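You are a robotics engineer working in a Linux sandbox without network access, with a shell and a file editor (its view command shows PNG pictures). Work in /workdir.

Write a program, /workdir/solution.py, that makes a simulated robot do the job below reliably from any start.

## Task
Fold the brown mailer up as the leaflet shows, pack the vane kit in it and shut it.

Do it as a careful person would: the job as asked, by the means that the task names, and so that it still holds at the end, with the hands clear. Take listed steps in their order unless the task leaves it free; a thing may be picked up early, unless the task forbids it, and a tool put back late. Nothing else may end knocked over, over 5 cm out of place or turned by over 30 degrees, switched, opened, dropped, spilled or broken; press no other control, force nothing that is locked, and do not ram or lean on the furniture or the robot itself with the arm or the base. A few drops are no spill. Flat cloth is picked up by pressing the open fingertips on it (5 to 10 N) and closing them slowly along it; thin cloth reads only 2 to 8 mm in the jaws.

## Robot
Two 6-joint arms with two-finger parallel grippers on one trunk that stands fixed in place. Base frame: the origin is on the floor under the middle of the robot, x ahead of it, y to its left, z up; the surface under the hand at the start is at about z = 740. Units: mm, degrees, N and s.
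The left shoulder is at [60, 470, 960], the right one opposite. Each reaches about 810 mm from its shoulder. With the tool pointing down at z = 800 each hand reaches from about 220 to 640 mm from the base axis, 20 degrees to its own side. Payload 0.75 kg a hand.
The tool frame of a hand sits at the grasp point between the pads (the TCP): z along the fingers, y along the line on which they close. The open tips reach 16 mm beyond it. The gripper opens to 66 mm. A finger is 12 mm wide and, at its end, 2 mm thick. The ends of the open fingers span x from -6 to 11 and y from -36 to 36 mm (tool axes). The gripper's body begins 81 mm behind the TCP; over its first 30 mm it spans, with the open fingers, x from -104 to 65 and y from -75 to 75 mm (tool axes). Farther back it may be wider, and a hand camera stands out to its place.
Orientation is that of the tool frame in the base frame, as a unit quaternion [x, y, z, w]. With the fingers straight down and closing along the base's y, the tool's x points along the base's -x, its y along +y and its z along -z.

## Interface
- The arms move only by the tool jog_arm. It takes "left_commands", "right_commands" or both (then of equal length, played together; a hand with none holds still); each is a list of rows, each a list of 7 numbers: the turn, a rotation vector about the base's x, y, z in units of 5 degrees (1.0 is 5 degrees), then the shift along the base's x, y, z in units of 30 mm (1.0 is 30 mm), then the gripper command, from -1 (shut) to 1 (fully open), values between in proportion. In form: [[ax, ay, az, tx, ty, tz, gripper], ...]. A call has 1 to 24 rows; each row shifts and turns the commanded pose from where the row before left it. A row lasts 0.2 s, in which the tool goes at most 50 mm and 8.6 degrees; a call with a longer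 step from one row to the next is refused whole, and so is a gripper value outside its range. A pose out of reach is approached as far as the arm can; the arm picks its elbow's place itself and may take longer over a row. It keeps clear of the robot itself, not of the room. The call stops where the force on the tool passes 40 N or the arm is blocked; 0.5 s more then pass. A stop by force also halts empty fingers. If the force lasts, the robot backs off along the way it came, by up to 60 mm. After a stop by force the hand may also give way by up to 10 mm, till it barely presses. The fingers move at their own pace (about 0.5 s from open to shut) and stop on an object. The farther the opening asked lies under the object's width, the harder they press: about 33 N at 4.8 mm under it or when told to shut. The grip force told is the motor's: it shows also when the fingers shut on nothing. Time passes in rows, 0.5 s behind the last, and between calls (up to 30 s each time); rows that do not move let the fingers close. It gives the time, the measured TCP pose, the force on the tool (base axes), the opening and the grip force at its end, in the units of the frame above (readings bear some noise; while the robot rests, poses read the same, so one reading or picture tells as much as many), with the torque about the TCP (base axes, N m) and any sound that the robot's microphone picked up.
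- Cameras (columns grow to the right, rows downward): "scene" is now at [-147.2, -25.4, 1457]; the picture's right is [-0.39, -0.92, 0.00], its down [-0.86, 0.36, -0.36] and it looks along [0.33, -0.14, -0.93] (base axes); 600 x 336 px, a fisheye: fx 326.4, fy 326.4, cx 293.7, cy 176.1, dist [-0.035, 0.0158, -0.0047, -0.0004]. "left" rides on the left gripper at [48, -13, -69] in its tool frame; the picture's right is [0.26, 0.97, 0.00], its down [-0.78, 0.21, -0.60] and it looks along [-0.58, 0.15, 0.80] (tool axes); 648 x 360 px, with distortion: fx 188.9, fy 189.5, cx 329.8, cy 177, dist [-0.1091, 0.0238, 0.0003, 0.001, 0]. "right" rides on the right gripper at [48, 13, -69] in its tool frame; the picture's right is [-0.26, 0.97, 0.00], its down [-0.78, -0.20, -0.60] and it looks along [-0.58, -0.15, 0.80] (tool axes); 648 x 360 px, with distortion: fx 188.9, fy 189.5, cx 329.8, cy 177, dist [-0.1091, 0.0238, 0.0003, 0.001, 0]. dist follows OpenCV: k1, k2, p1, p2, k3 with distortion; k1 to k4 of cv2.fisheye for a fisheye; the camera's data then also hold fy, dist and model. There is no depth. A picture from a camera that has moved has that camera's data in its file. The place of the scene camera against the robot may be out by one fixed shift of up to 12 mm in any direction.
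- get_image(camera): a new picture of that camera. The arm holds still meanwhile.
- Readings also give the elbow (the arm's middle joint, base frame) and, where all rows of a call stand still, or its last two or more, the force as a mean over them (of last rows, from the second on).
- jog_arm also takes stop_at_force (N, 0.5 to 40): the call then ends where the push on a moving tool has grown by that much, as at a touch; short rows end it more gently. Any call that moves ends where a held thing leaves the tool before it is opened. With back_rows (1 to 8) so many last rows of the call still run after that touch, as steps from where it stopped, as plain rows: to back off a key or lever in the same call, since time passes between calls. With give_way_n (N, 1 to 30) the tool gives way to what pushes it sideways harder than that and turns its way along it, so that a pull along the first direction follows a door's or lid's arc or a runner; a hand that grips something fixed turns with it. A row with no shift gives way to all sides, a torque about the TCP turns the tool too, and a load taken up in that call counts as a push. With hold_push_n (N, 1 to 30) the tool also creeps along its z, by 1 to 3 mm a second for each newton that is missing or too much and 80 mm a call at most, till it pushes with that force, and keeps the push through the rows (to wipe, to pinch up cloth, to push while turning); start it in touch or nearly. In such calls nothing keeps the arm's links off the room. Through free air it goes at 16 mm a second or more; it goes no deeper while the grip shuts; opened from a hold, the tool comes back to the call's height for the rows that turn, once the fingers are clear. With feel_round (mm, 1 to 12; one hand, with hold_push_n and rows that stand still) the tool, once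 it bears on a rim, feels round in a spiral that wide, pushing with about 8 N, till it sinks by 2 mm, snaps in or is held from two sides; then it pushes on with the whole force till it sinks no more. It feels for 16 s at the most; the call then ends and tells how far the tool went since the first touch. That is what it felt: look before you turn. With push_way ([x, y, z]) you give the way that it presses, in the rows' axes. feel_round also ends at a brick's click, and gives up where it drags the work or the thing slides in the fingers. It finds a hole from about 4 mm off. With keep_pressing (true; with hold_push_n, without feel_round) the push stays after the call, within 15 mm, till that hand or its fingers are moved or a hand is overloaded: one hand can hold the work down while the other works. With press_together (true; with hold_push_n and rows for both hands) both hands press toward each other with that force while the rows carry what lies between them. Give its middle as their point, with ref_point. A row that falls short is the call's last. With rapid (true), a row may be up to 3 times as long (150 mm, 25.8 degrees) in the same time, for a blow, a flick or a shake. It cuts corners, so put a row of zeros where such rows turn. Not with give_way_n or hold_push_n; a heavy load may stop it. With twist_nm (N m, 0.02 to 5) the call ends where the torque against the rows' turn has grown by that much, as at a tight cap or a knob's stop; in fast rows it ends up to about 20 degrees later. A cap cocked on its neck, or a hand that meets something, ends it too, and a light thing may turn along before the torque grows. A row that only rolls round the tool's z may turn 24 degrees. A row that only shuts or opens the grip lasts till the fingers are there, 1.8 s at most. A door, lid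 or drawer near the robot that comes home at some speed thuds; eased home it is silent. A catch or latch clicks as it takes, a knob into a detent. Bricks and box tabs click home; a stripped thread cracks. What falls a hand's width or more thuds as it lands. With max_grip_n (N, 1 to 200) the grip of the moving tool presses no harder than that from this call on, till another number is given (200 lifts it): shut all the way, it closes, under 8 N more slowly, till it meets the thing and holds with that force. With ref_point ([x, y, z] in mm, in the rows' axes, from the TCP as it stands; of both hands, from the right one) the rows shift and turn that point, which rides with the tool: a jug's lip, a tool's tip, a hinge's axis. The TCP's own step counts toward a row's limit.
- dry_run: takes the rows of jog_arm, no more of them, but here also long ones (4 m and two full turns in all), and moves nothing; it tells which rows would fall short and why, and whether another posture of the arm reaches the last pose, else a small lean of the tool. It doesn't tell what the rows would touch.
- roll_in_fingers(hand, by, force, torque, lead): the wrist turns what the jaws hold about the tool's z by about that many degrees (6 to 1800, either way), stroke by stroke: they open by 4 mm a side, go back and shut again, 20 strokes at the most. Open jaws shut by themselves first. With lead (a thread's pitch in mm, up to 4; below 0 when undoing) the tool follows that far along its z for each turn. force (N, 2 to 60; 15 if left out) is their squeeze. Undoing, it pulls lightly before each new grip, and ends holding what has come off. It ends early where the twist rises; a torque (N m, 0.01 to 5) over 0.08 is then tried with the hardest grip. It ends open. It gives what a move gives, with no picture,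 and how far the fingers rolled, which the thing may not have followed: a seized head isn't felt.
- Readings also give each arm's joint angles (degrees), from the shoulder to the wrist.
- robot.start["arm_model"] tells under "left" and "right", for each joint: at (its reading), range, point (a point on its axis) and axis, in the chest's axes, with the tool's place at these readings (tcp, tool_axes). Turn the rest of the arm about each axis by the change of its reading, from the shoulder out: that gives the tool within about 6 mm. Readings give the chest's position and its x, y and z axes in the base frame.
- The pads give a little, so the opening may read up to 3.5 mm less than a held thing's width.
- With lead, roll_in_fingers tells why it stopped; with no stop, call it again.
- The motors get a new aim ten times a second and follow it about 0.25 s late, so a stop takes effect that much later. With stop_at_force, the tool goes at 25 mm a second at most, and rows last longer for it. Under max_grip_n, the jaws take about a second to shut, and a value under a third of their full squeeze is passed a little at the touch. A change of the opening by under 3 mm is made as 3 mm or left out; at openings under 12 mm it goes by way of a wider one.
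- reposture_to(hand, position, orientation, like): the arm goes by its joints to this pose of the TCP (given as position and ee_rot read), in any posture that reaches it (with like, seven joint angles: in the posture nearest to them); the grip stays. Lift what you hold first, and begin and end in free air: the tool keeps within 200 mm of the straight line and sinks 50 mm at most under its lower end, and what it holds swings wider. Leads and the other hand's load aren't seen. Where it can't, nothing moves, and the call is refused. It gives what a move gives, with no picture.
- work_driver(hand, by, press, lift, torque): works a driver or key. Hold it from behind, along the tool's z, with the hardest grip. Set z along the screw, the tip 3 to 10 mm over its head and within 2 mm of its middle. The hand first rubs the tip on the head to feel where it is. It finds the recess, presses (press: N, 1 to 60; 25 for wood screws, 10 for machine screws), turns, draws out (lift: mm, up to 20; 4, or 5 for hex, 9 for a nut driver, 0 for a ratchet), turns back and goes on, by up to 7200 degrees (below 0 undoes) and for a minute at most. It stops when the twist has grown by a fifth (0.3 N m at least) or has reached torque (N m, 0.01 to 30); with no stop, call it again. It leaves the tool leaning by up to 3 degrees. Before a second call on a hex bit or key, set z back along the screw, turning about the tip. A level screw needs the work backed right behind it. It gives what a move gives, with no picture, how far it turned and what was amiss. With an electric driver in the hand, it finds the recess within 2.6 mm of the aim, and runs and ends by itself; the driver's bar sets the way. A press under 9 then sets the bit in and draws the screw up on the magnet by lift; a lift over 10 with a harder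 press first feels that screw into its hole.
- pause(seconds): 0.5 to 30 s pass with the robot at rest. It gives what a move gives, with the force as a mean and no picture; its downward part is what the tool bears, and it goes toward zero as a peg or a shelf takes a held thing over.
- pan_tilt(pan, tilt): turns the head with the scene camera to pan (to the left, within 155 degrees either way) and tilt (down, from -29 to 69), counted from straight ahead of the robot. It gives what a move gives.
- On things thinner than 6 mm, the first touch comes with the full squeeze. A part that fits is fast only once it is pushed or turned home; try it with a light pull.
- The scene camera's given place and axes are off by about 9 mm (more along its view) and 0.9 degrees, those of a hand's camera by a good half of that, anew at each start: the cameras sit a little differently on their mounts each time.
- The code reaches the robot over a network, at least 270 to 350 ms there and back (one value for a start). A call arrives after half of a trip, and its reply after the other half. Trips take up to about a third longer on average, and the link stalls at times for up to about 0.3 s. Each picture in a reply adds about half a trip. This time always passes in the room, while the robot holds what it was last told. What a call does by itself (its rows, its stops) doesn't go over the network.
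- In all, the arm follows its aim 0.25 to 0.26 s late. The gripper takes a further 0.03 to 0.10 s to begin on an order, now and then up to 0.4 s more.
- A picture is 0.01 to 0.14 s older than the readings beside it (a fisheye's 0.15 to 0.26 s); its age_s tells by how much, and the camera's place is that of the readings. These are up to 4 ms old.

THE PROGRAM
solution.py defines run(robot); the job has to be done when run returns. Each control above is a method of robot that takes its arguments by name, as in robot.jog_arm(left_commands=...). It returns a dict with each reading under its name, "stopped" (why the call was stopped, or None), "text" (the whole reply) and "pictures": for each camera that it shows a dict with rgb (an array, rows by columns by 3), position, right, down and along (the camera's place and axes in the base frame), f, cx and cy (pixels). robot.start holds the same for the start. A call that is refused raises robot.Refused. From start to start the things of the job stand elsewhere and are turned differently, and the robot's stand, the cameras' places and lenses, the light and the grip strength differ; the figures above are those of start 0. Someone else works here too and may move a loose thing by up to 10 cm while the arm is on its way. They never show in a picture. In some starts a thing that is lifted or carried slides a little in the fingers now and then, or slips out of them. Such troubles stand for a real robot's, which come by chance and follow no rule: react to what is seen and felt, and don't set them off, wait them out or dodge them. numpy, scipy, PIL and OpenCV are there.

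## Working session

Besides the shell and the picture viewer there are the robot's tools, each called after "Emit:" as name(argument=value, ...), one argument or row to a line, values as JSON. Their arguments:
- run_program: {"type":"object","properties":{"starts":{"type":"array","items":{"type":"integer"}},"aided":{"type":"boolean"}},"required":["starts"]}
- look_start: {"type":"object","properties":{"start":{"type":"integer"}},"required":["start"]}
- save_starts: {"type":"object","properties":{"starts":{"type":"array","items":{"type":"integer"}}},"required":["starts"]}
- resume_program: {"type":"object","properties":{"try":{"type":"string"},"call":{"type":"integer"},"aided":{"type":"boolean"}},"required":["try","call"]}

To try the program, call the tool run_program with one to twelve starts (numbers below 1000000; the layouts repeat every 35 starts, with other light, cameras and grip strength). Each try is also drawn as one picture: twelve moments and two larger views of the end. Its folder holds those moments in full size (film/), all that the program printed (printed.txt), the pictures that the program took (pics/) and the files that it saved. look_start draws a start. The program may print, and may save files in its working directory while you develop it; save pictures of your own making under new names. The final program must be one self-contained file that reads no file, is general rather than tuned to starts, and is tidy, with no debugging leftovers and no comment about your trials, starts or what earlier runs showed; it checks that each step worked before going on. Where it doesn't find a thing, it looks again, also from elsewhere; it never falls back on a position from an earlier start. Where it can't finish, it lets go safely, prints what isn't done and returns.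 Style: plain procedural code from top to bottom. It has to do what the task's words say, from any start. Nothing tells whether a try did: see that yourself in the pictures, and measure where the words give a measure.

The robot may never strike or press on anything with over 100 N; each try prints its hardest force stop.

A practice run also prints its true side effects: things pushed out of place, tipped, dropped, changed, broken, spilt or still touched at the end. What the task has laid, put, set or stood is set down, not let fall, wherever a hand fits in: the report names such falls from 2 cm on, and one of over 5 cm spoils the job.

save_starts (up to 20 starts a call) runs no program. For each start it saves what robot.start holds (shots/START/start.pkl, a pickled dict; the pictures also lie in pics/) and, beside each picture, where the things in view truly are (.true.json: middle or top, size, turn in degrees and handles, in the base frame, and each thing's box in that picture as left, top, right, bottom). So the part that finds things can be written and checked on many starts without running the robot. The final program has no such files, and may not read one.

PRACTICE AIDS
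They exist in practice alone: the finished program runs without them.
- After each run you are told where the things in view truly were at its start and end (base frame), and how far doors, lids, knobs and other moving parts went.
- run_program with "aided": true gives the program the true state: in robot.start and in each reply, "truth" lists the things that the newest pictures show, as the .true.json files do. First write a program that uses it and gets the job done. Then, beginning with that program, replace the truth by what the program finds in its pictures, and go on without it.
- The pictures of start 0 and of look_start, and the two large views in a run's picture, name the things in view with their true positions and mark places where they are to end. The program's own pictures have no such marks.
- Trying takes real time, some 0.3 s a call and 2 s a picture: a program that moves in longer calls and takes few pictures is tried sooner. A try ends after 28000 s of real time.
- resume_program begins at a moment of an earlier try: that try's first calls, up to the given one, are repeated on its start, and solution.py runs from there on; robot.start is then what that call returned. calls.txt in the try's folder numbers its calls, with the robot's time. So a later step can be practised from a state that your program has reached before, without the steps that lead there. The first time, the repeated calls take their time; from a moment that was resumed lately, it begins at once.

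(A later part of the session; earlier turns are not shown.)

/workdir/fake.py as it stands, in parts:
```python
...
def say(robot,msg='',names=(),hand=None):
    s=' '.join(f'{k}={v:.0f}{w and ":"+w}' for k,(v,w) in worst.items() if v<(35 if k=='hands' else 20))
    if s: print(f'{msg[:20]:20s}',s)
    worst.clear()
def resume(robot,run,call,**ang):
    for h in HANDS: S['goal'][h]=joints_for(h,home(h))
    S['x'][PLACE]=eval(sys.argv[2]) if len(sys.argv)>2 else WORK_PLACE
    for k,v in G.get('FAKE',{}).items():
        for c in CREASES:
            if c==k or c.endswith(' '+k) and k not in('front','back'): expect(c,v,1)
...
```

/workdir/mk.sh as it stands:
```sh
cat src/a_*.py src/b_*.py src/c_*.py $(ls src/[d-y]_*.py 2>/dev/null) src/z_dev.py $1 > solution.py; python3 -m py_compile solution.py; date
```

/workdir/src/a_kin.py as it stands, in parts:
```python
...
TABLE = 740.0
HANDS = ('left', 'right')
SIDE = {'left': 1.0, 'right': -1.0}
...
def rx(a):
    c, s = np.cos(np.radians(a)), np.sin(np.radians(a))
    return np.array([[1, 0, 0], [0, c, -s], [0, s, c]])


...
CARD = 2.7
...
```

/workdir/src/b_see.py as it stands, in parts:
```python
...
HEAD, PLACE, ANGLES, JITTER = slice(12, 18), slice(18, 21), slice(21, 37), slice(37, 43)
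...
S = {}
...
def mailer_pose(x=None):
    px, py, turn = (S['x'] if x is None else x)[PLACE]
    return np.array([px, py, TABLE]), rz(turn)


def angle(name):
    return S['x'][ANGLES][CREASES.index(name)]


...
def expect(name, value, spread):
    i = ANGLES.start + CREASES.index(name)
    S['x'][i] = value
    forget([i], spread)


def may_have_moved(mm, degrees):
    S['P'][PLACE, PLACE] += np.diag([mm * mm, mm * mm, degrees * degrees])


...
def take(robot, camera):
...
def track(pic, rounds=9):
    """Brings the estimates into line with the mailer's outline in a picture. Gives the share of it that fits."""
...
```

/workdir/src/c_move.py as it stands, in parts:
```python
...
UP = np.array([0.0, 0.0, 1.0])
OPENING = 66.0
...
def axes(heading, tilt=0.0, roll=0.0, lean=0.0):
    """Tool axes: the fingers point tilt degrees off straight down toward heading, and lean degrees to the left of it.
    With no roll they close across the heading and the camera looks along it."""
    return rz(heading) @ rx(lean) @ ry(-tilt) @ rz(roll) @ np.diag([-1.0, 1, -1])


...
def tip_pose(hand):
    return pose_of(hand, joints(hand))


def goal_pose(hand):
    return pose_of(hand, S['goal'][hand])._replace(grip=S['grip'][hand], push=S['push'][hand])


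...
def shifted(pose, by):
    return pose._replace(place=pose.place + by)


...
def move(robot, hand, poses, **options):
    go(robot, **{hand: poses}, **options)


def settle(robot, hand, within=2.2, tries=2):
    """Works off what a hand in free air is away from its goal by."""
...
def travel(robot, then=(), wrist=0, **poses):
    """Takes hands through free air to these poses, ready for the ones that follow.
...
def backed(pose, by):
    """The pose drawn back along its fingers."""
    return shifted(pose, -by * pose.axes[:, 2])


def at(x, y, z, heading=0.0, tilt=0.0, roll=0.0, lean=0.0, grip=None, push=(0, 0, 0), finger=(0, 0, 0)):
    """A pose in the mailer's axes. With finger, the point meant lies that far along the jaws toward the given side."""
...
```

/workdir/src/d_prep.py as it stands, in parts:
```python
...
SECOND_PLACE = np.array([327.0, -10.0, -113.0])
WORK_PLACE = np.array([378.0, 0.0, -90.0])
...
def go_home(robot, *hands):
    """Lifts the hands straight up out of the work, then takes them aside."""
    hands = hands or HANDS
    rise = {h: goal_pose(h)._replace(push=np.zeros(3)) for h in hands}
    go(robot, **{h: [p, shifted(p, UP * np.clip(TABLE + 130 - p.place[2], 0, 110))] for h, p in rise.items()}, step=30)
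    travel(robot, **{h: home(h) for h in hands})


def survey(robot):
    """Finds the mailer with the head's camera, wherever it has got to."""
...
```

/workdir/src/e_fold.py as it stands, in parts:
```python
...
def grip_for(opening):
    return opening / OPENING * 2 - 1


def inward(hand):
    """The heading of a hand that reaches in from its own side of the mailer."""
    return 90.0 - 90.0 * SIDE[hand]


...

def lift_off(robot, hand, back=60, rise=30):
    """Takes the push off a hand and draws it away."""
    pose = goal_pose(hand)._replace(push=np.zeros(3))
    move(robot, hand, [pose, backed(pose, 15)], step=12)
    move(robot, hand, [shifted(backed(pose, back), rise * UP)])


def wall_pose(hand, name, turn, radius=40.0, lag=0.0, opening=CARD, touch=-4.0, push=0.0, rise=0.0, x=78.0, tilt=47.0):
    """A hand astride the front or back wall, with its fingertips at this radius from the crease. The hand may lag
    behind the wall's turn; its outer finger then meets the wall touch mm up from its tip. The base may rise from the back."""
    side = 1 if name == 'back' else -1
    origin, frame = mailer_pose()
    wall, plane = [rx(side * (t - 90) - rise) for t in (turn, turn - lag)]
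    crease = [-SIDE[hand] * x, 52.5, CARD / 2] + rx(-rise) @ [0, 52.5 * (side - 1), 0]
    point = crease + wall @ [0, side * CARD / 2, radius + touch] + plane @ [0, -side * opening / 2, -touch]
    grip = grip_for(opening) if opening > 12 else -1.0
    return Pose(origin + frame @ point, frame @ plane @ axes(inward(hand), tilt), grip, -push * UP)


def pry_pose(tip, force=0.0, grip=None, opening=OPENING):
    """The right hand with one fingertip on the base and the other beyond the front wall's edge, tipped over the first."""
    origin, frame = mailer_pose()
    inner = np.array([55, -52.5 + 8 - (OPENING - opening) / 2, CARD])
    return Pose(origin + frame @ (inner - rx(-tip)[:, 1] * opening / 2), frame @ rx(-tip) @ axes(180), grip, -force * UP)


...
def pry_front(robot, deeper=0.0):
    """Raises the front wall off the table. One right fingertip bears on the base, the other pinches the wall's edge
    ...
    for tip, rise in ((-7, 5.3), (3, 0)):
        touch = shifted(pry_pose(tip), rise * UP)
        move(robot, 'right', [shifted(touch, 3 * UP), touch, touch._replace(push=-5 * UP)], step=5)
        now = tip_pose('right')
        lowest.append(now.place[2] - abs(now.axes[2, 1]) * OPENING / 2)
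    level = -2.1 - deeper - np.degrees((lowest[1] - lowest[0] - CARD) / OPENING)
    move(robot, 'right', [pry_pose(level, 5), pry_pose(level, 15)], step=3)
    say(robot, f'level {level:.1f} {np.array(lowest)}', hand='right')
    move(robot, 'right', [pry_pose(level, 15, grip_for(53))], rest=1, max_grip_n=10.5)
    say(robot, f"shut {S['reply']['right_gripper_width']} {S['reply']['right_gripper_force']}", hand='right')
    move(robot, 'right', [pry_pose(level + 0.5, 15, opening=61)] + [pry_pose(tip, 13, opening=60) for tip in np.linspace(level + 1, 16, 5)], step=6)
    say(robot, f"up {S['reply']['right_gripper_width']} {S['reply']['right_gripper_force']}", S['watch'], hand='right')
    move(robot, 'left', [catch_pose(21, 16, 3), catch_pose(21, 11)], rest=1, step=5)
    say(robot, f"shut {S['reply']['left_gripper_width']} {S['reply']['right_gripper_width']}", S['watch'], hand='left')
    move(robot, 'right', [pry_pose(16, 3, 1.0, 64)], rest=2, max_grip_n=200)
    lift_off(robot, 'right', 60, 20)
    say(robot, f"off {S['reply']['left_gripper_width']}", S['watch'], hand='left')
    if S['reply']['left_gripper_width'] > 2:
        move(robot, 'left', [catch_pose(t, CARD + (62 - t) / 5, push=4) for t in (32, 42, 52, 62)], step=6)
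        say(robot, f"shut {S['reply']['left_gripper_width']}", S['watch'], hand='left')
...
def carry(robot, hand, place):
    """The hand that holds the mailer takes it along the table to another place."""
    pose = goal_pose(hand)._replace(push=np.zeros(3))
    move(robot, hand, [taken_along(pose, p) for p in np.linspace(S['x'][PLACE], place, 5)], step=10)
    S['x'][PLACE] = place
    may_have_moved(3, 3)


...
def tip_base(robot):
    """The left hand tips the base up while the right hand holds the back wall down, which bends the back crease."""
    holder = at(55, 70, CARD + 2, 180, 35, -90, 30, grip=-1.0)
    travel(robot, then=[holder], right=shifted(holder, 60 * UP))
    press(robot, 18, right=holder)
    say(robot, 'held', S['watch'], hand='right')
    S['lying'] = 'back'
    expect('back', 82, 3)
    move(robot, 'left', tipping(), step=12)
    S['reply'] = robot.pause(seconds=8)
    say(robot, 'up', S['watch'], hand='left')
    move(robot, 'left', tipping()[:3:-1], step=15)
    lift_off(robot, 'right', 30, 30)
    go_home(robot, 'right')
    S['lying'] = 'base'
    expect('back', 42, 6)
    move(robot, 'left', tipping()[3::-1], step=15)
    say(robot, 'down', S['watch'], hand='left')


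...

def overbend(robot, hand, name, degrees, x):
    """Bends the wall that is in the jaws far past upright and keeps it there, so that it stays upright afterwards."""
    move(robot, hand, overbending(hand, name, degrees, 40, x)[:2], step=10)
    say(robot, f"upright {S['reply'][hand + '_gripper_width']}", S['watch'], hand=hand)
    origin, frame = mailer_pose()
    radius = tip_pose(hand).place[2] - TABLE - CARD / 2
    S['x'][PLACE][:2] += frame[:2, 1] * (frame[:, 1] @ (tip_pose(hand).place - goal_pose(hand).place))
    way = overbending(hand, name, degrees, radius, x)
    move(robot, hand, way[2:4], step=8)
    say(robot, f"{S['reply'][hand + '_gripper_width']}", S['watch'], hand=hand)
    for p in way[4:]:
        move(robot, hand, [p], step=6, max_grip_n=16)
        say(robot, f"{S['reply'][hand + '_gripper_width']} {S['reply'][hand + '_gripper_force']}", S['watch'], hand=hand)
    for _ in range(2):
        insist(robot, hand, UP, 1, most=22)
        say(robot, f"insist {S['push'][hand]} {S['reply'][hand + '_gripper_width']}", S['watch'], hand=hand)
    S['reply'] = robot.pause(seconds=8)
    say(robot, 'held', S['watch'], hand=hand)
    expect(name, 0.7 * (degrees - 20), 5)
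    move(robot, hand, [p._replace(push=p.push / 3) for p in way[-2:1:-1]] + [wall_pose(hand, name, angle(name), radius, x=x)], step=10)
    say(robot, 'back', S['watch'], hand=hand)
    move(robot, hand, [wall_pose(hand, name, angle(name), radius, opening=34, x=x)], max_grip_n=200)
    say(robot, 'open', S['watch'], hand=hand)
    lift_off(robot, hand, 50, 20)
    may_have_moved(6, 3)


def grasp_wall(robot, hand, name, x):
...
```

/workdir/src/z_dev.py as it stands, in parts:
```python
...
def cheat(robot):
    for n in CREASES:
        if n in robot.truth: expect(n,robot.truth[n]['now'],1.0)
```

View /workdir/runs/051_start9/film.png

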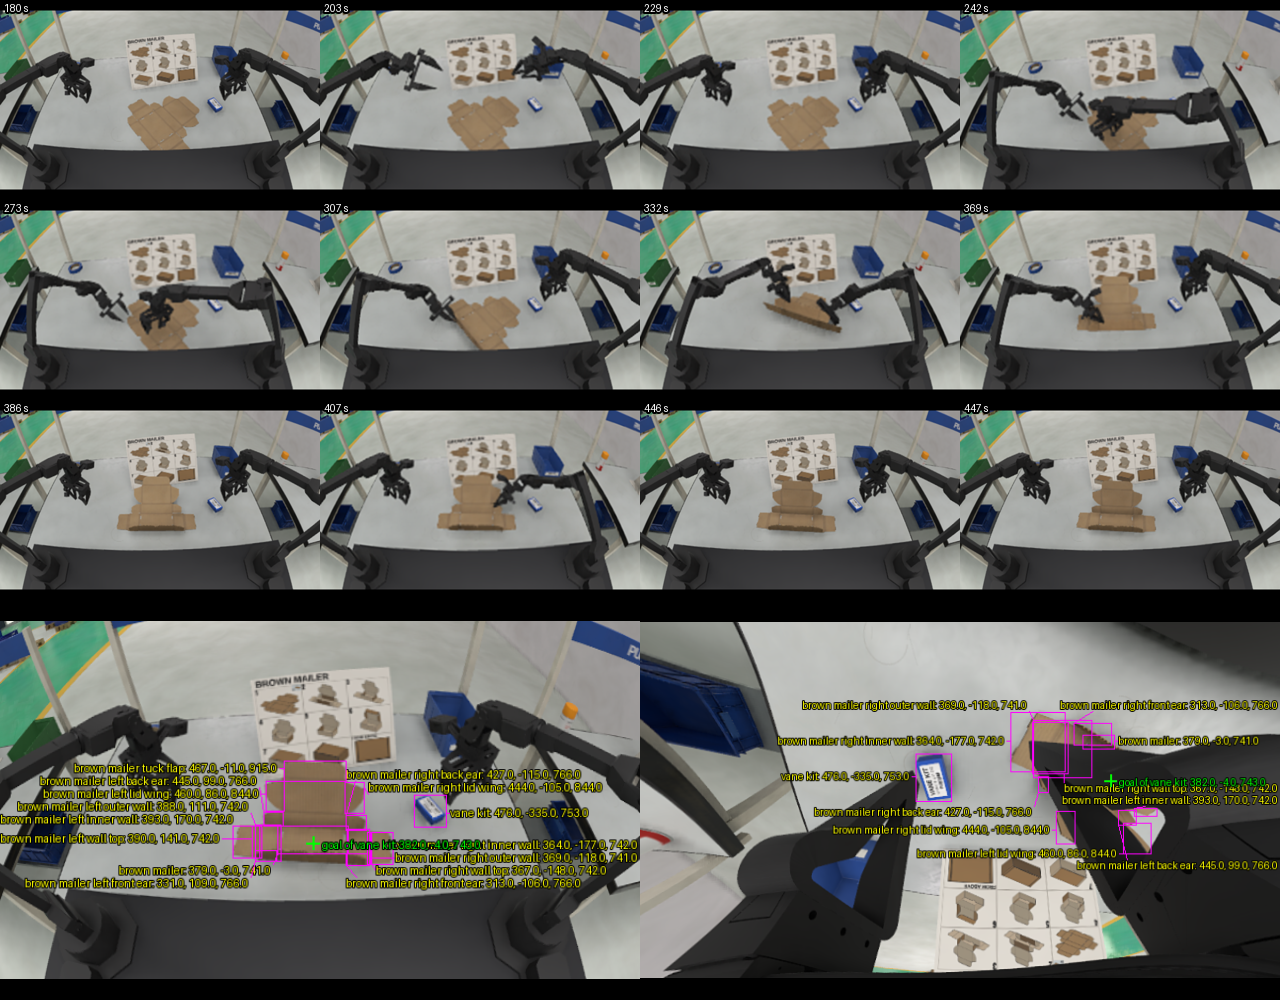

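```bash
cd /workdir && cat > src/f_ears.py <<'E'


# ---------------------------------------------------------------- the ears

def holding(hand, opening=CARD, turn=90.0, push=0.0):
    return wall_pose(hand, 'front', turn, 28, opening=CARD, push=push, x=36, tilt=38)._replace(grip=grip_for(opening))


def hold(robot, hand):
    """Takes the front wall deep in the jaws and bears down on it, which keeps the mailer still and that wall upright."""
    turn = np.clip(angle('front'), 70, 90)
    travel(robot, then=[holding(hand)], **{hand: backed(holding(hand, 40, turn), 75)})
    may_have_moved(2, 1)
    print(track(take(robot, hand)), S['x'][PLACE], angle('front'))
    move(robot, hand, [backed(holding(hand, 40, turn), 50), holding(hand, 30, turn)], step=15)
    settle(robot, hand)
    move(robot, hand, [holding(hand, 0, turn)], rest=1, max_grip_n=200)
    move(robot, hand, [holding(hand, 0, push=6)], step=6)
    say(robot, f"hold {S['reply'][hand + '_gripper_width']}", ['front'], hand=hand)
    may_have_moved(2, 1)


def ear_way(hand, wall):
    """One finger sweeps an ear round its crease while the other comes up outside its wall; then the jaws pinch both."""
    s, w = -SIDE[hand], 1 if wall == 'back' else -1
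    way = []
    for turn, off, opening in ((0, 16, 40), (0, 5, 40), (30, 3, 40), (60, 4, 40), (90, 3, 40), (115, 2, 34), (135, 1.5, 24),
                               (155, 1.5, 14), (172, 1.5, 0)):
        c, n = np.cos(np.radians(turn)), np.sin(np.radians(turn))
        x, y = 84.9 + 26 * c + off * n, 52.5 - 26 * n + off * c
        way.append(at(s * x, w * (y + max(opening, 6) / 2), 30, inward(hand), 58 if wall == 'back' else 48, grip=grip_for(opening)))
    return way


def fold_ear(robot, hand, wall, seconds):
    name = f'{hand} {wall} ear'
    way = ear_way(hand, wall)
    travel(robot, then=way, **{hand: shifted(backed(way[0], 50), 20 * UP)})
    print(track(take(robot, hand)), S['x'][PLACE], angle(wall), angle(name))
    way = ear_way(hand, wall)
    move(robot, hand, [backed(way[0], 35), way[0]], step=15)
    W = [wall, name]
    for part in (way[1:5], way[5:7], way[7:]):
        move(robot, hand, part, step=6)
        say(robot, f"{S['reply'][hand + '_gripper_width']}", W, hand=hand)
    S['reply'] = robot.pause(seconds=seconds)
    say(robot, f"pinched {S['reply'][hand + '_gripper_width']}", W, hand=hand)
    expect(name, 92, 8)
    move(robot, hand, way[-2:3:-1] + [backed(way[4], 25)], step=10)
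    move(robot, hand, [backed(way[4], 60)])
    say(robot, 'done', W, hand=hand)


def let_go(robot, hand):
    move(robot, hand, [holding(hand, 0), holding(hand, 26)], rest=1)
    move(robot, hand, [backed(holding(hand, 26), 55)], step=15)
    may_have_moved(3, 2)
E
cat > e17.py <<'E'
WIDTH=2.5; FAKE={'front':86,'back':82}
def look(robot,names):
    go_home(robot); take(robot,'scene'); cheat(robot); survey(robot); say(robot,f"{S['x'][PLACE]} "+' '.join(f'{angle(n):.0f}' for n in names),names)
EARS=[f'{h} {w} ear' for h in HANDS for w in ('front','back')]
def main(robot):
    resume(robot,"051_start9",223)
    hold(robot,'left'); carry(robot,'left',WORK_PLACE); move(robot,'left',[holding('left',0,push=6)])
    fold_ear(robot,'right','back',1); fold_ear(robot,'right','front',3)
    let_go(robot,'left'); look(robot,['front','back']+EARS)
    hold(robot,'right')
    fold_ear(robot,'left','back',6); fold_ear(robot,'left','front',2)
    let_go(robot,'right'); look(robot,['front','back']+EARS)
E
python3 fake.py e17.py; sh mk.sh e17.py
```

```text
24.0                 r.box=16:rail/right wing
2.5                  r.box=6:rail/right wing
done                 r.box=10:rail/right wing
24.0                 l.box=16:rail/left wing
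2.5                  l.box=6:rail/left wing
done                 l.box=10:rail/left wing
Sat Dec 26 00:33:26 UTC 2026
```

Emit:
resume_program(
  try="051_start9",
  call=223,
  aided=true,
)

```text
start 9: the program ran to its end; ended at 512 s after 32 calls; force stops 0; side effects: none; picture: runs/052_start9/film.png
truly, at the start (base frame, mm): brown mailer middle [349.0, 27.0, 741.0], turned -67.0 degrees; vane kit middle [481.0, -197.0, 753.0], turned -141.0 degrees; brown mailer inside top [352.0, 29.0, 743.0], turned -67.0 degrees; brown mailer right front ear middle [319.0, -102.0, 741.0], turned to -0.0 degrees (shut 90.0, open 0.0); brown mailer left outer wall middle [304.0, 133.0, 741.0], turned to -0.0 degrees (shut 90.0, open 0.0); brown mailer left wall top middle [292.0, 160.0, 741.0], turned to 0.0 degrees (shut 90.0, open 0.0); brown mailer left back ear middle [378.0, 156.0, 741.0], turned to 0.0 degrees (shut 90.0, open 0.0); brown mailer left inner wall middle [281.0, 187.0, 741.0], turned to 0.0 degrees (shut 90.0, open 0.0); brown mailer right wall top middle [405.0, -106.0, 741.0], turned to 0.0 degrees (shut 90.0, open 0.0); brown mailer right inner wall middle [416.0, -133.0, 741.0], turned to 0.0 degrees (shut 90.0, open 0.0); brown mailer right outer wall middle [393.0, -79.0, 741.0], turned to -0.0 degrees (shut 90.0, open 0.0); brown mailer left front ear middle [235.0, 96.0, 741.0], turned to -0.0 degrees (shut 90.0, open 0.0); brown mailer back wall middle [422.0, 58.0, 741.0], turned to -0.0 degrees (shut 90.0, open 0.0); brown mailer front wall middle [276.0, -4.0, 741.0], turned to 0.0 degrees (shut 90.0, open 0.0); brown mailer left lid wing middle [456.0, 177.0, 741.0], turned to 0.0 degrees (shut 90.0, open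 0.0); brown mailer right back ear middle [462.0, -42.0, 741.0], turned to 0.0 degrees (shut 90.0, open 0.0)
truly, at the end (base frame, mm): brown mailer middle [350.0, -10.0, 742.0], turned -151.0 degrees; vane kit middle [476.0, -335.0, 753.0], turned -155.0 degrees; brown mailer inside top [351.0, -13.0, 743.0], turned -151.0 degrees; brown mailer right front ear middle [218.0, 7.0, 743.0], turned to 0.6 degrees (shut 90.0, open 0.0); brown mailer right outer wall middle [249.0, -65.0, 742.0], turned to 0.5 degrees (shut 90.0, open 0.0); brown mailer front wall middle [312.0, 59.0, 743.0], turned to 2.4 degrees (shut 90.0, open 0.0); brown mailer right wall top middle [223.0, -79.0, 742.0], turned to -0.1 degrees (shut 90.0, open 0.0); brown mailer right inner wall middle [197.0, -93.0, 742.0], turned to 0.1 degrees (shut 90.0, open 0.0); brown mailer right back ear middle [292.0, -130.0, 742.0], turned to 0.2 degrees (shut 90.0, open 0.0); brown mailer back wall middle [388.0, -79.0, 742.0], turned to -0.0 degrees (shut 90.0, open 0.0); brown mailer left front ear middle [407.0, 110.0, 743.0], turned to 0.2 degrees (shut 90.0, open 0.0); brown mailer left outer wall middle [450.0, 45.0, 742.0], turned to 0.3 degrees (shut 90.0, open 0.0); brown mailer right lid wing middle [341.0, -194.0, 742.0], turned to 0.2 degrees (shut 90.0, open 0.0); brown mailer left wall top middle [477.0, 60.0, 742.0], turned to -0.2 degrees (shut 90.0, open 0.0); brown mailer lid middle [425.0, -147.0, 742.0], turned to 0.1 degrees (shut 90.0, open 0.0); brown mailer left back ear middle [481.0, -26.0, 742.0], turned to 0.1 degrees (shut 90.0, open 0.0)
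truly, parts that move: brown mailer right front ear turns from 90 (shut) to 0 (open) degrees: -0 at the start, -0 to 0.6 on the way, 0.6 at the end; brown mailer left outer wall turns from 90 (shut) to 0 (open) degrees: -0 at the start, -0 to 0.4 on the way, 0.3 at the end; brown mailer left wall top turns from 90 (shut) to 0 (open) degrees: 0 at the start, -0.2 to 0 on the way, -0.2 at the end; brown mailer left back ear turns from 90 (shut) to 0 (open) degrees: 0 at the start, 0 to 0.1 on the way, 0.1 at the end; brown mailer left inner wall turns from 90 (shut) to 0 (open) degrees: 0 at the start, 0 to 0.2 on the way, 0.2 at the end; brown mailer right wall top turns from 90 (shut) to 0 (open) degrees: 0 at the start, -0.1 to 0 on the way, -0.1 at the end; brown mailer right inner wall turns from 90 (shut) to 0 (open) degrees: 0 at the start, 0 to 0.1 on the way, 0.1 at the end; brown mailer right outer wall turns from 90 (shut) to 0 (open) degrees: -0 at the start, -0 to 0.6 on the way, 0.5 at the end
0.10697674418604651 [380.2  -2.6 -95.4] 85.41205231603396
[228] hold 0.0 front=2 M350,-10,-151,0 tip[-41.1 -57.6  17.7] lag[ -5.1  -5.1 -11.6] F[-2.7, 2.8, 0.6]
0.03561643835616438 [378.   0. -90.] 79.61055201287165 -0.5954020315440681
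[234] 39.9 back=-0 right back ear=0 M350,-10,-151,0 tip[88.6 46.5 26.5] lag[ 0.7 -0.  -3.5] F[-1.2, -1.6, -2.0]
[235] 24.1 back=-0 right back ear=0 M350,-10,-151,0 tip[68.1 44.6 30.5] lag[ 0.5 -0.5  0.5] F[-2.9, -2.8, 1.9]
[236] 0.0 back=-0 right back ear=0 M350,-10,-151,0 tip[60.3 49.4 30.3] lag[ 0.9 -1.   0.3] F[-2.4, -2.1, 2.1]
[237] pinched 0.0 back=-0 right back ear=0 M350,-10,-151,0 tip[60.  49.6 30.3] lag[ 0.6 -0.8  0.3] F[-2.5, -1.5, 2.4]
[239] done back=-0 right back ear=0 M350,-10,-151,0 tip[139.2  46.3  59.7] lag[ 0.4 -0.2 -2.1] F[3.3, 1.4, -3.9]
0.01282051282051282 [378.   0. -90.] 85.41205231603396 -5.055952669919665
[243] 40.2 front=2 right front ear=1 M350,-10,-151,0 tip[ 87.5 -46.4  30.4] lag[-0.4  0.1  0.4] F[-1.8, -1.5, 1.9]
[244] 24.1 front=2 right front ear=1 M350,-10,-151,0 tip[ 66.8 -46.2  30.5] lag[-0.7 -1.2  0.5] F[-1.9, -3.1, 1.8]
[245] 0.0 front=2 right front ear=1 M350,-10,-151,0 tip[ 59.4 -50.8  29.6] lag[ 0.1 -0.4 -0.4] F[1.2, -0.2, -0.6]
[246] pinched 0.0 front=2 right front ear=1 M350,-10,-151,0 tip[ 59.5 -51.2  29.1] lag[ 0.2 -0.8 -0.9] F[-0.6, 0.3, 0.5]
[248] done front=2 right front ear=1 M350,-10,-151,0 tip[132.6 -45.9  68.3] lag[ 0.1  0.6 -1.8] F[2.3, 2.1, -3.3]
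[254] [ 350.9   -9.1 -151.9] 2 -0 0 0 1 0 front=2 back=-0 left front ear=0 left back ear=0 right front ear=1 right back ear=0 M350,-10,-151,0
TROUBLE right hand out of reach, approached as far as the arm can: row 12 (row 12: the arm would meet the robot's body; short by 4.0 mm and 1.0 degrees)
```

```bash
cd /workdir && for f in e4 e5 e6 e8 e9 e10; do echo "#### $f"; cat $f.py | cut -c1-190 | head -28; done
```

```text
#### e4
def calib(robot):
    start_state(robot)
    go(robot,left=[Pose(np.array([330,300,980.]),axes(-30))],right=[Pose(np.array([330,-300,980.]),axes(30))],step=40)
    S['reply']=robot.pan_tilt(pan=0,tilt=50)
    pic=take(robot,'scene'); find_blank(pic),track(pic)
    for h in HANDS:
        s=SIDE[h]
        for i,(x,y,z,a,t,r) in enumerate([(-60*s,0,190,90-60*s,0,0),(-60*s,-20,110,90-60*s,0,40*s),(-150*s,0,90,90-90*s,35,90*s)]):
            move(robot,h,[at(x,y,z,a,t,r)],step=35); pic=take(robot,h)
            if i==0: find_mount(pic)
            track(pic); say(robot,'',(),h)
        move(robot,h,[Pose(np.array([330,300*s,950.]),axes(-30*s))],step=40)
        print(S['friction'][h],S['sag'][h],S['x'][JOINTS[h]])
def main(robot):
    calib(robot)
    move(robot,'left',[at(-30,0,60,0,30,grip=-1),at(-30,0,10,0,30)]); say(robot,'above',hand='left')
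    move(robot,'left',[at(-30,0,2,0,30),at(-30,0,2,0,30,push=(0,0,-20))],step=4); say(robot,'hold',hand='left')
    def trial(x,y,head,tilt,N,F,names):
        d=rz(head)@[1,0,0]
        def f(a,z,push=0,down=0):
            R=axes(head,tilt,90); sg=-np.sign(R[:,1]@d)
            return at(x+a*d[0],y+a*d[1],z,head,tilt,90,push=d*push+[0,0,-down],finger=33*sg)
        move(robot,'right',[f(-8,50),f(-8,10)]); may_have_moved(3,1); track(take(robot,'right')); take(robot,'scene'); say(robot,f'--- tilt {tilt} F {F}',names,'right')
        move(robot,'right',[f(-8,0),f(-8,0,0,2),f(0,0,0,2),f(0,0,F,1)],step=3); say(robot,'push',names,'right')
        for a,z in [(0,3),(.5,7),(1.5,12),(4,19)]:
            move(robot,'right',[f(a,z,F)],step=1.5); say(robot,z,names,'right')
        take(robot,'right')
        move(robot,'right',[f(-10,25),f(-20,60)]); say(robot,'off',names)
#### e5
def pick_roll(hand,x,y,head,tilt):
    return min((90,-90),key=lambda r:abs(joints_for(hand,at(x,y,0,head,tilt,r))[5]))
def here(hand,push):
    S['goal'][hand]=inverse(hand,*reading(hand)); return Pose(*goal_pose(hand),None,np.array(push,float))
def hold(robot,hand,x,y,head,tilt,N):
    move(robot,hand,[at(x,y,50,head,tilt,grip=-1),at(x,y,12,head,tilt)])
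    move(robot,hand,[at(x,y,3,head,tilt),at(x,y,3,head,tilt,push=(0,0,-6))],step=4)
    move(robot,hand,[here(hand,(0,0,-N))]); say(robot,'hold',hand=hand)
def unhold(robot,hand):
    p=Pose(*goal_pose(hand)); move(robot,hand,[p,shifted(p,[0,0,50])])
def trial(robot,hand,x,y,head,L,tilt,F,phi,step,names,follow=0,roll=None):
    d=rz(head)@[1,0,0]; roll=roll or pick_roll(hand,x,y,head,tilt); o=OTHER[hand]
    def f(a,z,push=0,down=0,ph=0):
        t=tilt-follow*ph
        R=axes(head,t,roll); sg=-np.sign(R[:,1]@d)
        return at(x+a*d[0],y+a*d[1],z,head,t,roll,grip=1,push=push*(d*np.cos(np.radians(ph))-[0,0,np.sin(np.radians(ph))])+[0,0,-down],finger=33*sg)
    def arc(ph,r=L,push=0): return f(L-r*np.cos(np.radians(ph)),r*np.sin(np.radians(ph)),push,0,ph)
    move(robot,hand,[f(-10,70),f(-10,10)]); may_have_moved(3,1); track(take(robot,hand)); take(robot,'scene'); say(robot,f'--- tilt {tilt} F {F} roll {roll}',names,hand)
    h=Pose(*goal_pose(o),None,S['push'][o]); h2=h._replace(push=h.push-0.5*F*(mailer_pose()[1]@d))
    go(robot,**{hand:[f(-8,0),f(-8,0,0,4),f(0,0,0,4),f(0,0,F,3)],o:[h,h,h,h2]},step=4); say(robot,'push',names,hand)
    move(robot,hand,[arc(p,L,F) for p in np.arange(0,phi+1,5.0)],step=step); say(robot,'up',names,hand)
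    take(robot,hand)
    go(robot,**{hand:[arc(phi,L+15)],o:[h]},step=6); say(robot,'off',names)
    S['reply']=robot.pause(seconds=5); say(robot,'5s',names)
    move(robot,hand,[f(-20,70)])
def main(robot):
    resume(robot,9,17)
    hold(robot,'left',20,80,0,45,18)
#### e6
def pick_roll(hand,x,y,head,tilt):
    return min((90,-90),key=lambda r:abs(joints_for(hand,at(x,y,0,head,tilt,r))[5]))
def here(hand,push):
    S['goal'][hand]=inverse(hand,*reading(hand)); return Pose(*goal_pose(hand),None,np.array(push,float))
def hold(robot,hand,x,y,head,tilt,N,roll=0):
    move(robot,hand,[at(x,y,50,head,tilt,roll,grip=-1),at(x,y,12,head,tilt,roll)])
    move(robot,hand,[at(x,y,3,head,tilt,roll),at(x,y,3,head,tilt,roll,push=(0,0,-6))],step=4)
    move(robot,hand,[here(hand,(0,0,-N))]); say(robot,'hold',hand=hand)
def unhold(robot,hand):
    p=Pose(*goal_pose(hand)); move(robot,hand,[p,shifted(p,[0,0,50])])
def tips(hand):
    o,M=mailer_pose(); p,R=tip_pose(hand); w=S['reply'][hand+'_gripper_width']
    return f"w={w} A{M.T@(p-o+R[:,1]*w/2)} B{M.T@(p-o-R[:,1]*w/2)} T{S['reply'][hand+'_torque']} F{S['reply'][hand+'_ft_force']}"
def pinch(robot,hand,x,y,head,G,P,psis,names,t0=2.8):
    d=rz(head)@[1,0,0]; roll=pick_roll(hand,x,y,head,-20); sg=np.sign(axes(head,0,roll)[:,1]@d)
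    def f(z,t,w=66,down=0,grip=None,a=62):
        return at(x+a*d[0],y+a*d[1],z,head,t,roll,grip=grip,push=(0,0,-down),finger=w/2*sg)
    move(robot,hand,[f(70,t0,grip=1),f(14,t0)]); may_have_moved(3,1); track(take(robot,hand)); take(robot,'scene'); print('---',G,P)
    move(robot,hand,[f(2.7,t0),f(2.7,t0,down=P)],step=4); say(robot,'down '+tips(hand),names)
    for i in range(3):
        lever=np.cross([0,0,1],S['reply'][hand+'_torque'])@(mailer_pose()[1]@d)/S['reply'][hand+'_ft_force'][2]*1000
        if abs(lever)<24: break
        t0+=0.6*np.sign(lever); move(robot,hand,[f(2.7,t0,down=P)],step=4); say(robot,f'lever {lever:.0f} '+tips(hand))
    move(robot,hand,[f(2.7,t0,down=P,grip=-1)],max_grip_n=G,rest=3); say(robot,'shut '+tips(hand),names)
    w=S['reply'][hand+'_gripper_width']; a=62-(66-w)/2; last=0
    for psi in psis:
        move(robot,hand,[f(2.7,t,w,P,a=a) for t in np.linspace(-last,-psi,3)[1:]],step=7); say(robot,f'{psi} '+tips(hand),names); last=psi
        if S['reply'][hand+'_gripper_width']<35: break
#### e8
def main(robot):
    resume(robot,15,59); S['watch']=['front']
    hold(robot,'left',-5,5,heading=0,tilt=30,roll=90); say(robot,'hold',hand='left')
    st=dict(heading=180,tilt=35,lean=-6)
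    lift_edge(robot,'right',(28,-105.4),(0,1),53,45,3,**st)
    def f(y,z): return at(28,y,z+3,grip=1,finger=(0,-33,0),**st)
    way=[f(-113,40),f(-113,8),f(-100,8)]+[f(-49-50*np.cos(a),53*np.sin(a)-13) for a in np.radians([35,50,65])]
    def face(a): p=on_panel('front',(28,-52.5-40),front=a); return f(p[1],p[2])
    move(robot,'right',way+[face(90)],step=10); say(robot,'90',['front'],'right')
    move(robot,'right',[face(111)],step=5); say(robot,'111',['front'],'right')
    move(robot,'right',[face(65)],step=10); say(robot,'back',['front'],'right')
    S['reply']=robot.pause(seconds=15); say(robot,'15s',['front'])
    expect('front',88,6); print(track(take(robot,'right')),angle('front'))
    move(robot,'right',[shifted(face(65),80*UP)]); go_home(robot,'right')
    S['watch']=['back','right back ear','lid']
    st=dict(heading=180,tilt=35,lean=6)
    lift_edge(robot,'right',(96,102.8),(0,-1),50.3,60,3,**st)
    take(robot,'right'); take(robot,'scene')
#### e9
import re
def scan(robot,hand,x0,y,z,R,tag):
    p0,R0=S['aim'][hand]
    def row(a,b): return [*(rotvec(b[1]@a[1].T)/5).tolist(),*((b[0]-a[0])/30).tolist(),1.0]
    P=[(p0,R0),(np.array([x0,y,900.]),R)]+[(np.array([x,y,z+740.])-R@TIP,R) for x in x0-8*np.arange(22)]
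    r=robot.dry_run(**{hand+'_commands':[row(a,b) for a,b in zip(P,P[1:])]})
    t=r['text']; m=re.search(r'rows? (\d+)',t)
    return t,(x0-8*(int(m.group(1))-2) if m else None)
def main(robot):
    resume(robot,15,59); out=[]
    for (h,t,r,l) in [(90,0,0,0),(90,20,0,0),(90,35,0,0),(90,50,0,0),(90,35,0,-6),(90,35,90,0),(90,35,-90,0),(90,35,180,0),(0,0,0,0),(60,30,0,0),(60,30,90,0),(60,30,-90,0),(120,35,0,0)]:
        for z in (3,45):
            t_,x=scan(robot,'right',340,-28,z,axes(h,t,r,l),'')
            if not out: print(t_[:700])
            why=re.search(r'\(row \d+: ([^;]*)',t_)
            out.append(((h,t,r,l),z,x,why and why.group(1)[:25]))
    for o in out: print(o)
#### e10
def main(robot):
    resume(robot,"026_start9",59); W=S['watch']=['back','lid','right back ear']
    hold(robot,'left',92,-15,heading=0,tilt=40,roll=90); say(robot,'hold',hand='left')
    f=about((86,52.5,3),(0,-1),40,heading=180,tilt=38,lean=8)
    lift_edge(robot,'right',f,50.6,11,5,50,aside=(12,0,0)); expect('back',27,5)
    move(robot,'right',[backed(goal_pose('right'),80)])
    let_go(robot,'left'); hold(robot,'left',15,-12,heading=0,tilt=42); say(robot,'hold2',W,hand='left')
    take(robot,'scene'); cheat(robot); W=S['watch']=['back','lid','right wing']
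    f=about((98,52.5,0),(0,-1),66,heading=180,tilt=53)
    a=angle('back')-13
    travel(robot,then=[f(a,120),f(90,120)],right=f(a+15,120,aside=(60,0,0)))
    move(robot,'right',[f(a,120,aside=(45,0,0)),f(a,120,aside=(12,0,0))],step=15); say(robot,'under',W,'right')
    for t in (a+15,50,70,88):
        move(robot,'right',[f(t,120,0,2)],step=12); say(robot,f'{t}',W,'right')
    move(robot,'right',[f(45,120),f(40,120,aside=(70,0,0))],step=20); say(robot,'off',W,'right'); expect('back',53,8)
    h=goal_pose('left'); o,M=mailer_pose(); d=np.array([378-o[0],0,0]); S['x'][PLACE]+=d
    go(robot,left=[shifted(h,d)._replace(push=h.push+[4,0,0]),shifted(h,d)],right=[home('right')],step=12); say(robot,'dragged',W,'left')
    may_have_moved(6,2); take(robot,'scene'); cheat(robot)
    W=S['watch']=['front']
    f=about((42,-52.5,3),(0,1),66,heading=180,tilt=42,lean=-7)
    lift_edge(robot,'right',f,53,11,5,80); expect('front',58,8)
    move(robot,'right',[backed(goal_pose('right'),60)])
    let_go(robot,'left'); go_home(robot)
    take(robot,'scene'); cheat(robot); survey(robot); say(robot,f"{S['x'][PLACE]} {angle('front'):.1f} {angle('back'):.1f} {angle('lid'):.1f}",['front','back','lid'])
    if min(angle('front'),angle('back'))<40: return
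    for n in ('front','back'):
        S['watch']=[n,f'right {n} ear']
        bend_wall(robot,n,112); go_home(robot,'right')
```

```bash
cd /workdir && python3 - <<'E'
s=open('src/e_fold.py').read()
s=s.replace("def pry_pose(tip, force=0.0, grip=None, opening=OPENING):","def pry_pose(tip, force=0.0, grip=None, opening=OPENING, drag=0.0):")
s=s.replace("frame @ rx(-tip) @ axes(180), grip, -force * UP)","frame @ rx(-tip) @ axes(180), grip,\n                frame @ [0, drag, -force])")
s=s.replace("rest=1, max_grip_n=10.5)","rest=1, max_grip_n=13)")
s=s.replace("""    move(robot, 'right', [pry_pose(level + 0.5, 15, opening=61)] + [pry_pose(tip, 13, opening=60) for tip in np.linspace(level + 1, 16, 5)], step=6)
""","""    move(robot, 'right', [pry_pose(level, 15, opening=61, drag=8)], rest=1, step=5)
    say(robot, f"drag {S['reply']['right_gripper_width']} {S['reply']['right_gripper_force']}", hand='right')
    move(robot, 'right', [pry_pose(tip, 14, opening=60, drag=8) for tip in np.linspace(level + 1, 16, 6)], step=6)
    caught_up('right')
""")
s=s.replace('''def lift_off(''','''def caught_up(hand):
    """The mailer has gone along with the hand that holds it, by as much as that is off its goal across the front wall."""
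    across = mailer_pose()[1][:, 1]
    S['x'][PLACE][:2] += across[:2] * (across @ (tip_pose(hand).place - goal_pose(hand).place))


def lift_off(''')
s=s.replace("""    origin, frame = mailer_pose()
    radius = tip_pose(hand).place[2] - TABLE - CARD / 2
    S['x'][PLACE][:2] += frame[:2, 1] * (frame[:, 1] @ (tip_pose(hand).place - goal_pose(hand).place))
""","""    radius = tip_pose(hand).place[2] - TABLE - CARD / 2
    caught_up(hand)
""")
s=s.replace("rise=0.0, x=78.0, tilt=47.0):","rise=0.0, x=78.0, tilt=None):").replace("""    side = 1 if name == 'back' else -1
    origin, frame = mailer_pose()
    wall, plane""","""    side = 1 if name == 'back' else -1
    tilt = tilt or 48.5 + 1.5 * side
    origin, frame = mailer_pose()
    wall, plane""")
s=s.replace("def overbend(robot, hand, name, degrees, x):","def overbend(robot, hand, name, degrees, x, seconds):").replace("""    S['reply'] = robot.pause(seconds=8)
    say(robot, 'held', S['watch'], hand=hand)""","""    S['reply'] = robot.pause(seconds=seconds)
    say(robot, 'held', S['watch'], hand=hand)""")
s=s.replace("""[wall_pose(hand, name, angle(name), radius, opening=34, x=x)], max_grip_n=200)""","""[wall_pose(hand, name, angle(name), radius, x=x)._replace(grip=grip_for(28))], rest=1, max_grip_n=200)""")
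open('src/e_fold.py','w').write(s)
E
cat > e14.py <<'E'
WIDTH=2.5
EARS=[f'{h} {w} ear' for h in HANDS for w in ('front','back')]
def look(robot,names):
    go_home(robot); take(robot,'scene'); cheat(robot); survey(robot); say(robot,f"{S['x'][PLACE]} "+' '.join(f'{angle(n):.0f}' for n in names),names)
def main(robot):
    resume(robot,"050_start9",130); W=S['watch']=['front','back']
    for attempt in range(3):
        if pry_front(robot,0.3) or not robot.n: break
    else: return
    go_home(robot,'right')
    carry(robot,'left',SECOND_PLACE); print(track(take(robot,'scene'))); say(robot,f"carried {S['x'][PLACE]}",W,hand='left')
    tip_base(robot)
    carry(robot,'left',WORK_PLACE); print(track(take(robot,'scene'))); say(robot,f"carried {S['x'][PLACE]} {angle('back')}",W,hand='left')
    overbend(robot,'left','front',135,60,30)
    look(robot,['front','back','lid'])
    if angle('back')<25: return
    S['watch']=['back','right back ear','right wing','lid']
    grasp_wall(robot,'right','back',76); overbend(robot,'right','back',146,76,12)
    look(robot,['front','back','lid'])
    hold(robot,'left')
    fold_ear(robot,'right','back',1); fold_ear(robot,'right','front',3)
    let_go(robot,'left'); look(robot,['front','back']+EARS)
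    hold(robot,'right')
    fold_ear(robot,'left','back',6); fold_ear(robot,'left','front',2)
    let_go(robot,'right'); look(robot,['front','back']+EARS)
E
python3 fake.py e14.py "[352,-3,-143]" | tail -18; sh mk.sh e14.py
```

```text
carried [378.   0. - l.chest=6:rail
   reposture left [-31.  -6. 111.   0.  75.  -1.]
   reposture right [  31.   -6.  111. -121.  -82.  105.]
round                r.table=14:rail r.box=11:rail/right wing
shut 2.5             r.table=14:rail r.box=11:rail/right wing
upright 2.5          r.box=13:rail/right wing
2.5 0.1              r.table=20:cam
2.5 0.1              r.table=15:cam
back                 r.table=20:cam r.box=12:rail/right wing
open                 r.box=13:rail/right wing
   reposture right [ 31.  -6. 111.   0.  75.   1.]
[378.   0. -90.] 80  r.box=13:rail/right wing
24.0                 r.box=16:d405/right wing
2.5                  r.box=7:rail/right wing
done                 r.box=10:rail/right wing
24.0                 l.box=16:d405/left wing
2.5                  l.box=7:rail/left wing
done                 l.box=10:rail/left wing
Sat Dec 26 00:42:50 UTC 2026
```

Emit:
resume_program(
  try="050_start9",
  call=130,
  aided=true,
)

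```text
start 9: the program ran to its end; ended at 638 s after 171 calls; force stops 0; side effects: none; picture: runs/053_start9/film.png
truly, at the start (base frame, mm): brown mailer middle [349.0, 27.0, 741.0], turned -67.0 degrees; vane kit middle [481.0, -197.0, 753.0], turned -141.0 degrees; brown mailer inside top [352.0, 29.0, 743.0], turned -67.0 degrees; brown mailer right front ear middle [319.0, -102.0, 741.0], turned to -0.0 degrees (shut 90.0, open 0.0); brown mailer left outer wall middle [304.0, 133.0, 741.0], turned to -0.0 degrees (shut 90.0, open 0.0); brown mailer left wall top middle [292.0, 160.0, 741.0], turned to 0.0 degrees (shut 90.0, open 0.0); brown mailer left back ear middle [378.0, 156.0, 741.0], turned to 0.0 degrees (shut 90.0, open 0.0); brown mailer left inner wall middle [281.0, 187.0, 741.0], turned to 0.0 degrees (shut 90.0, open 0.0); brown mailer right wall top middle [405.0, -106.0, 741.0], turned to 0.0 degrees (shut 90.0, open 0.0); brown mailer right inner wall middle [416.0, -133.0, 741.0], turned to 0.0 degrees (shut 90.0, open 0.0); brown mailer right outer wall middle [393.0, -79.0, 741.0], turned to -0.0 degrees (shut 90.0, open 0.0); brown mailer left front ear middle [235.0, 96.0, 741.0], turned to -0.0 degrees (shut 90.0, open 0.0); brown mailer back wall middle [422.0, 58.0, 741.0], turned to -0.0 degrees (shut 90.0, open 0.0); brown mailer front wall middle [276.0, -4.0, 741.0], turned to 0.0 degrees (shut 90.0, open 0.0); brown mailer left lid wing middle [456.0, 177.0, 741.0], turned to 0.0 degrees (shut 90.0, open 0.0); brown mailer right back ear middle [462.0, -42.0, 741.0], turned to 0.0 degrees (shut 90.0, open 0.0)
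truly, at the end (base frame, mm): brown mailer middle [388.0, 4.0, 741.0], turned -88.0 degrees; vane kit middle [476.0, -335.0, 753.0], turned -155.0 degrees; brown mailer inside top [392.0, 4.0, 743.0], turned -88.0 degrees; brown mailer left lid wing middle [458.0, 103.0, 844.0], turned to -1.0 degrees (shut 90.0, open 0.0); brown mailer left inner wall middle [381.0, 178.0, 742.0], turned to 0.1 degrees (shut 90.0, open 0.0); brown mailer right inner wall middle [396.0, -170.0, 743.0], turned to 0.1 degrees (shut 90.0, open 0.0); brown mailer right lid wing middle [466.0, -89.0, 844.0], turned to -0.6 degrees (shut 90.0, open 0.0); brown mailer left wall top middle [382.0, 149.0, 742.0], turned to 1.2 degrees (shut 90.0, open 0.0); brown mailer right wall top middle [394.0, -140.0, 742.0], turned to 1.3 degrees (shut 90.0, open 0.0); brown mailer left front ear middle [352.0, 84.0, 769.0], turned to 98.6 degrees (shut 90.0, open 0.0); brown mailer left back ear middle [438.0, 114.0, 767.0], turned to 9.5 degrees (shut 90.0, open 0.0); brown mailer left outer wall middle [384.0, 119.0, 742.0], turned to 0.0 degrees (shut 90.0, open 0.0); brown mailer right front ear middle [359.0, -79.0, 769.0], turned to 96.2 degrees (shut 90.0, open 0.0); brown mailer right outer wall middle [393.0, -111.0, 742.0], turned to 0.4 degrees (shut 90.0, open 0.0); brown mailer right back ear middle [447.0, -101.0, 767.0], turned to 8.3 degrees (shut 90.0, open 0.0); brown mailer tuck flap middle [477.0, 8.0, 916.0], turned to 0.1 degrees (shut 90.0, open 0.0)
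truly, parts that move: brown mailer right front ear turns from 90 (shut) to 0 (open) degrees: -0 at the start, -7.8 to 172 on the way, 96.2 at the end; brown mailer left outer wall turns from 90 (shut) to 0 (open) degrees: -0 at the start, -2.5 to 1.1 on the way, 0 at the end; brown mailer left wall top turns from 90 (shut) to 0 (open) degrees: 0 at the start, -0.2 to 1.9 on the way, 1.2 at the end; brown mailer left back ear turns from 90 (shut) to 0 (open) degrees: 0 at the start, -3.2 to 22.7 on the way, 9.5 at the end; brown mailer left inner wall turns from 90 (shut) to 0 (open) degrees: 0 at the start, 0 to 0.2 on the way, 0.1 at the end; brown mailer right wall top turns from 90 (shut) to 0 (open) degrees: 0 at the start, -0.1 to 1.8 on the way, 1.3 at the end; brown mailer right inner wall turns from 90 (shut) to 0 (open) degrees: 0 at the start, 0 to 0.1 on the way, 0.1 at the end; brown mailer right outer wall turns from 90 (shut) to 0 (open) degrees: -0 at the start, -2.5 to 2.7 on the way, 0.4 at the end
k=80 right back ear=9 M380,0,-90,0 tip[138.5  48.   57.5] lag[-0.2  1.5 -4.3] F[3.7, 1.7, -2.6]
0.4717741935483871 [389.4   7.7 -88.4] 79.23314553210182 -0.8212421665374277
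[261] 39.9 front=91 right front ear=102 M387,5,-86,0 tip[ 89.7 -45.   29.4] lag[ 1.8  1.5 -0.6] F[-1.6, -3.2, 2.7]
[262] 24.1 front=91 right front ear=148 M387,5,-86,0 tip[ 68.8 -43.8  30. ] lag[1.2 1.3 0. ] F[-2.2, -3.7, 1.5]
[263] 4.9 front=91 right front ear=172 M389,7,-85,0 tip[ 66.8 -43.8  30. ] lag[7.4 6.6 0. ] F[0.3, -11.9, 5.3]
[264] pinched 4.9 front=91 right front ear=172 M389,7,-85,0 tip[ 66.5 -43.8  30. ] lag[7.2 6.6 0. ] F[1.7, -10.0, 5.1]
[266] done front=91 right front ear=100 M389,6,-86,0 tip[131.3 -45.2  69.5] lag[-1.1  1.3 -0.6] F[2.2, 2.8, -3.1]
[272] [388.2   6.4 -87.5] 84 79 -1 -1 100 9 front=84 back=78 left front ear=-1 left back ear=-1 right front ear=100 right back ear=9 M387,6,-87,0
0.8451882845188284 [389.6   5.2 -87.7] 83.68041536592816
[277] hold 1.8 front=90 M387,7,-87,0 tip[ 35.6 -53.4  27.6] lag[-0.4 -0.9 -1.7] F[-2.9, -3.0, 9.0]
0.8791946308724832 [389.2   5.7 -87.8] 78.75218857866969 -1.273045216054155
[281] 38.8 back=100 left back ear=22 M387,7,-87,2 tip[-102.7   63.8   28.9] lag[-14.8  17.3  -1.1] F[5.0, 11.0, 2.3]
[282] 22.4 back=101 left back ear=23 M387,6,-87,1 tip[-83.2  63.4  31.4] lag[-15.6  18.3   1.4] F[4.1, 13.2, 3.6]
[283] 0.0 back=101 left back ear=22 M390,4,-89,0 tip[-71.1  61.   28.2] lag[-11.7  10.6  -1.8] F[-1.7, 12.2, 3.2]
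[284] pinched 0.0 back=101 left back ear=23 M390,3,-89,1 tip[-70.1  61.9  28.1] lag[-10.8  11.5  -1.9] F[0.3, 11.0, 3.5]
[286] done back=80 left back ear=10 M381,10,-85,0 tip[-139.5   44.9   57.9] lag[-0.7 -1.6 -3.9] F[3.6, -1.0, -2.3]
0.5518672199170125 [388.7   3.8 -87.1] 83.74521581799661 -1.7149967813273315
[290] 40.2 front=91 left front ear=103 M388,5,-89,0 tip[-89.  -47.5  28.5] lag[-1.1 -1.  -1.5] F[-1.5, 3.8, 1.5]
[291] 23.8 front=91 left front ear=151 M388,5,-88,0 tip[-68.7 -45.1  29.5] lag[-1.1 -0.  -0.5] F[-2.2, 3.3, 1.6]
[292] 4.9 front=91 left front ear=172 M389,4,-88,0 tip[-65.4 -44.4  29.6] lag[-6.1  6.  -0.4] F[-3.1, 14.6, 7.8]
[293] pinched 4.9 front=91 left front ear=172 M389,4,-88,0 tip[-65.1 -44.2  29.7] lag[-5.8  6.2 -0.3] F[-2.4, 14.6, 7.4]
[295] done front=91 left front ear=99 M389,4,-88,0 tip[-131.5  -46.6   68.1] lag[ 1.  -0.1 -2.1] F[2.8, -2.2, -1.9]
[301] [389.2   4.9 -88.1] 84 79 99 10 96 8 front=84 back=78 left front ear=99 left back ear=10 right front ear=96 right back ear=8 M388,4,-88,0
```

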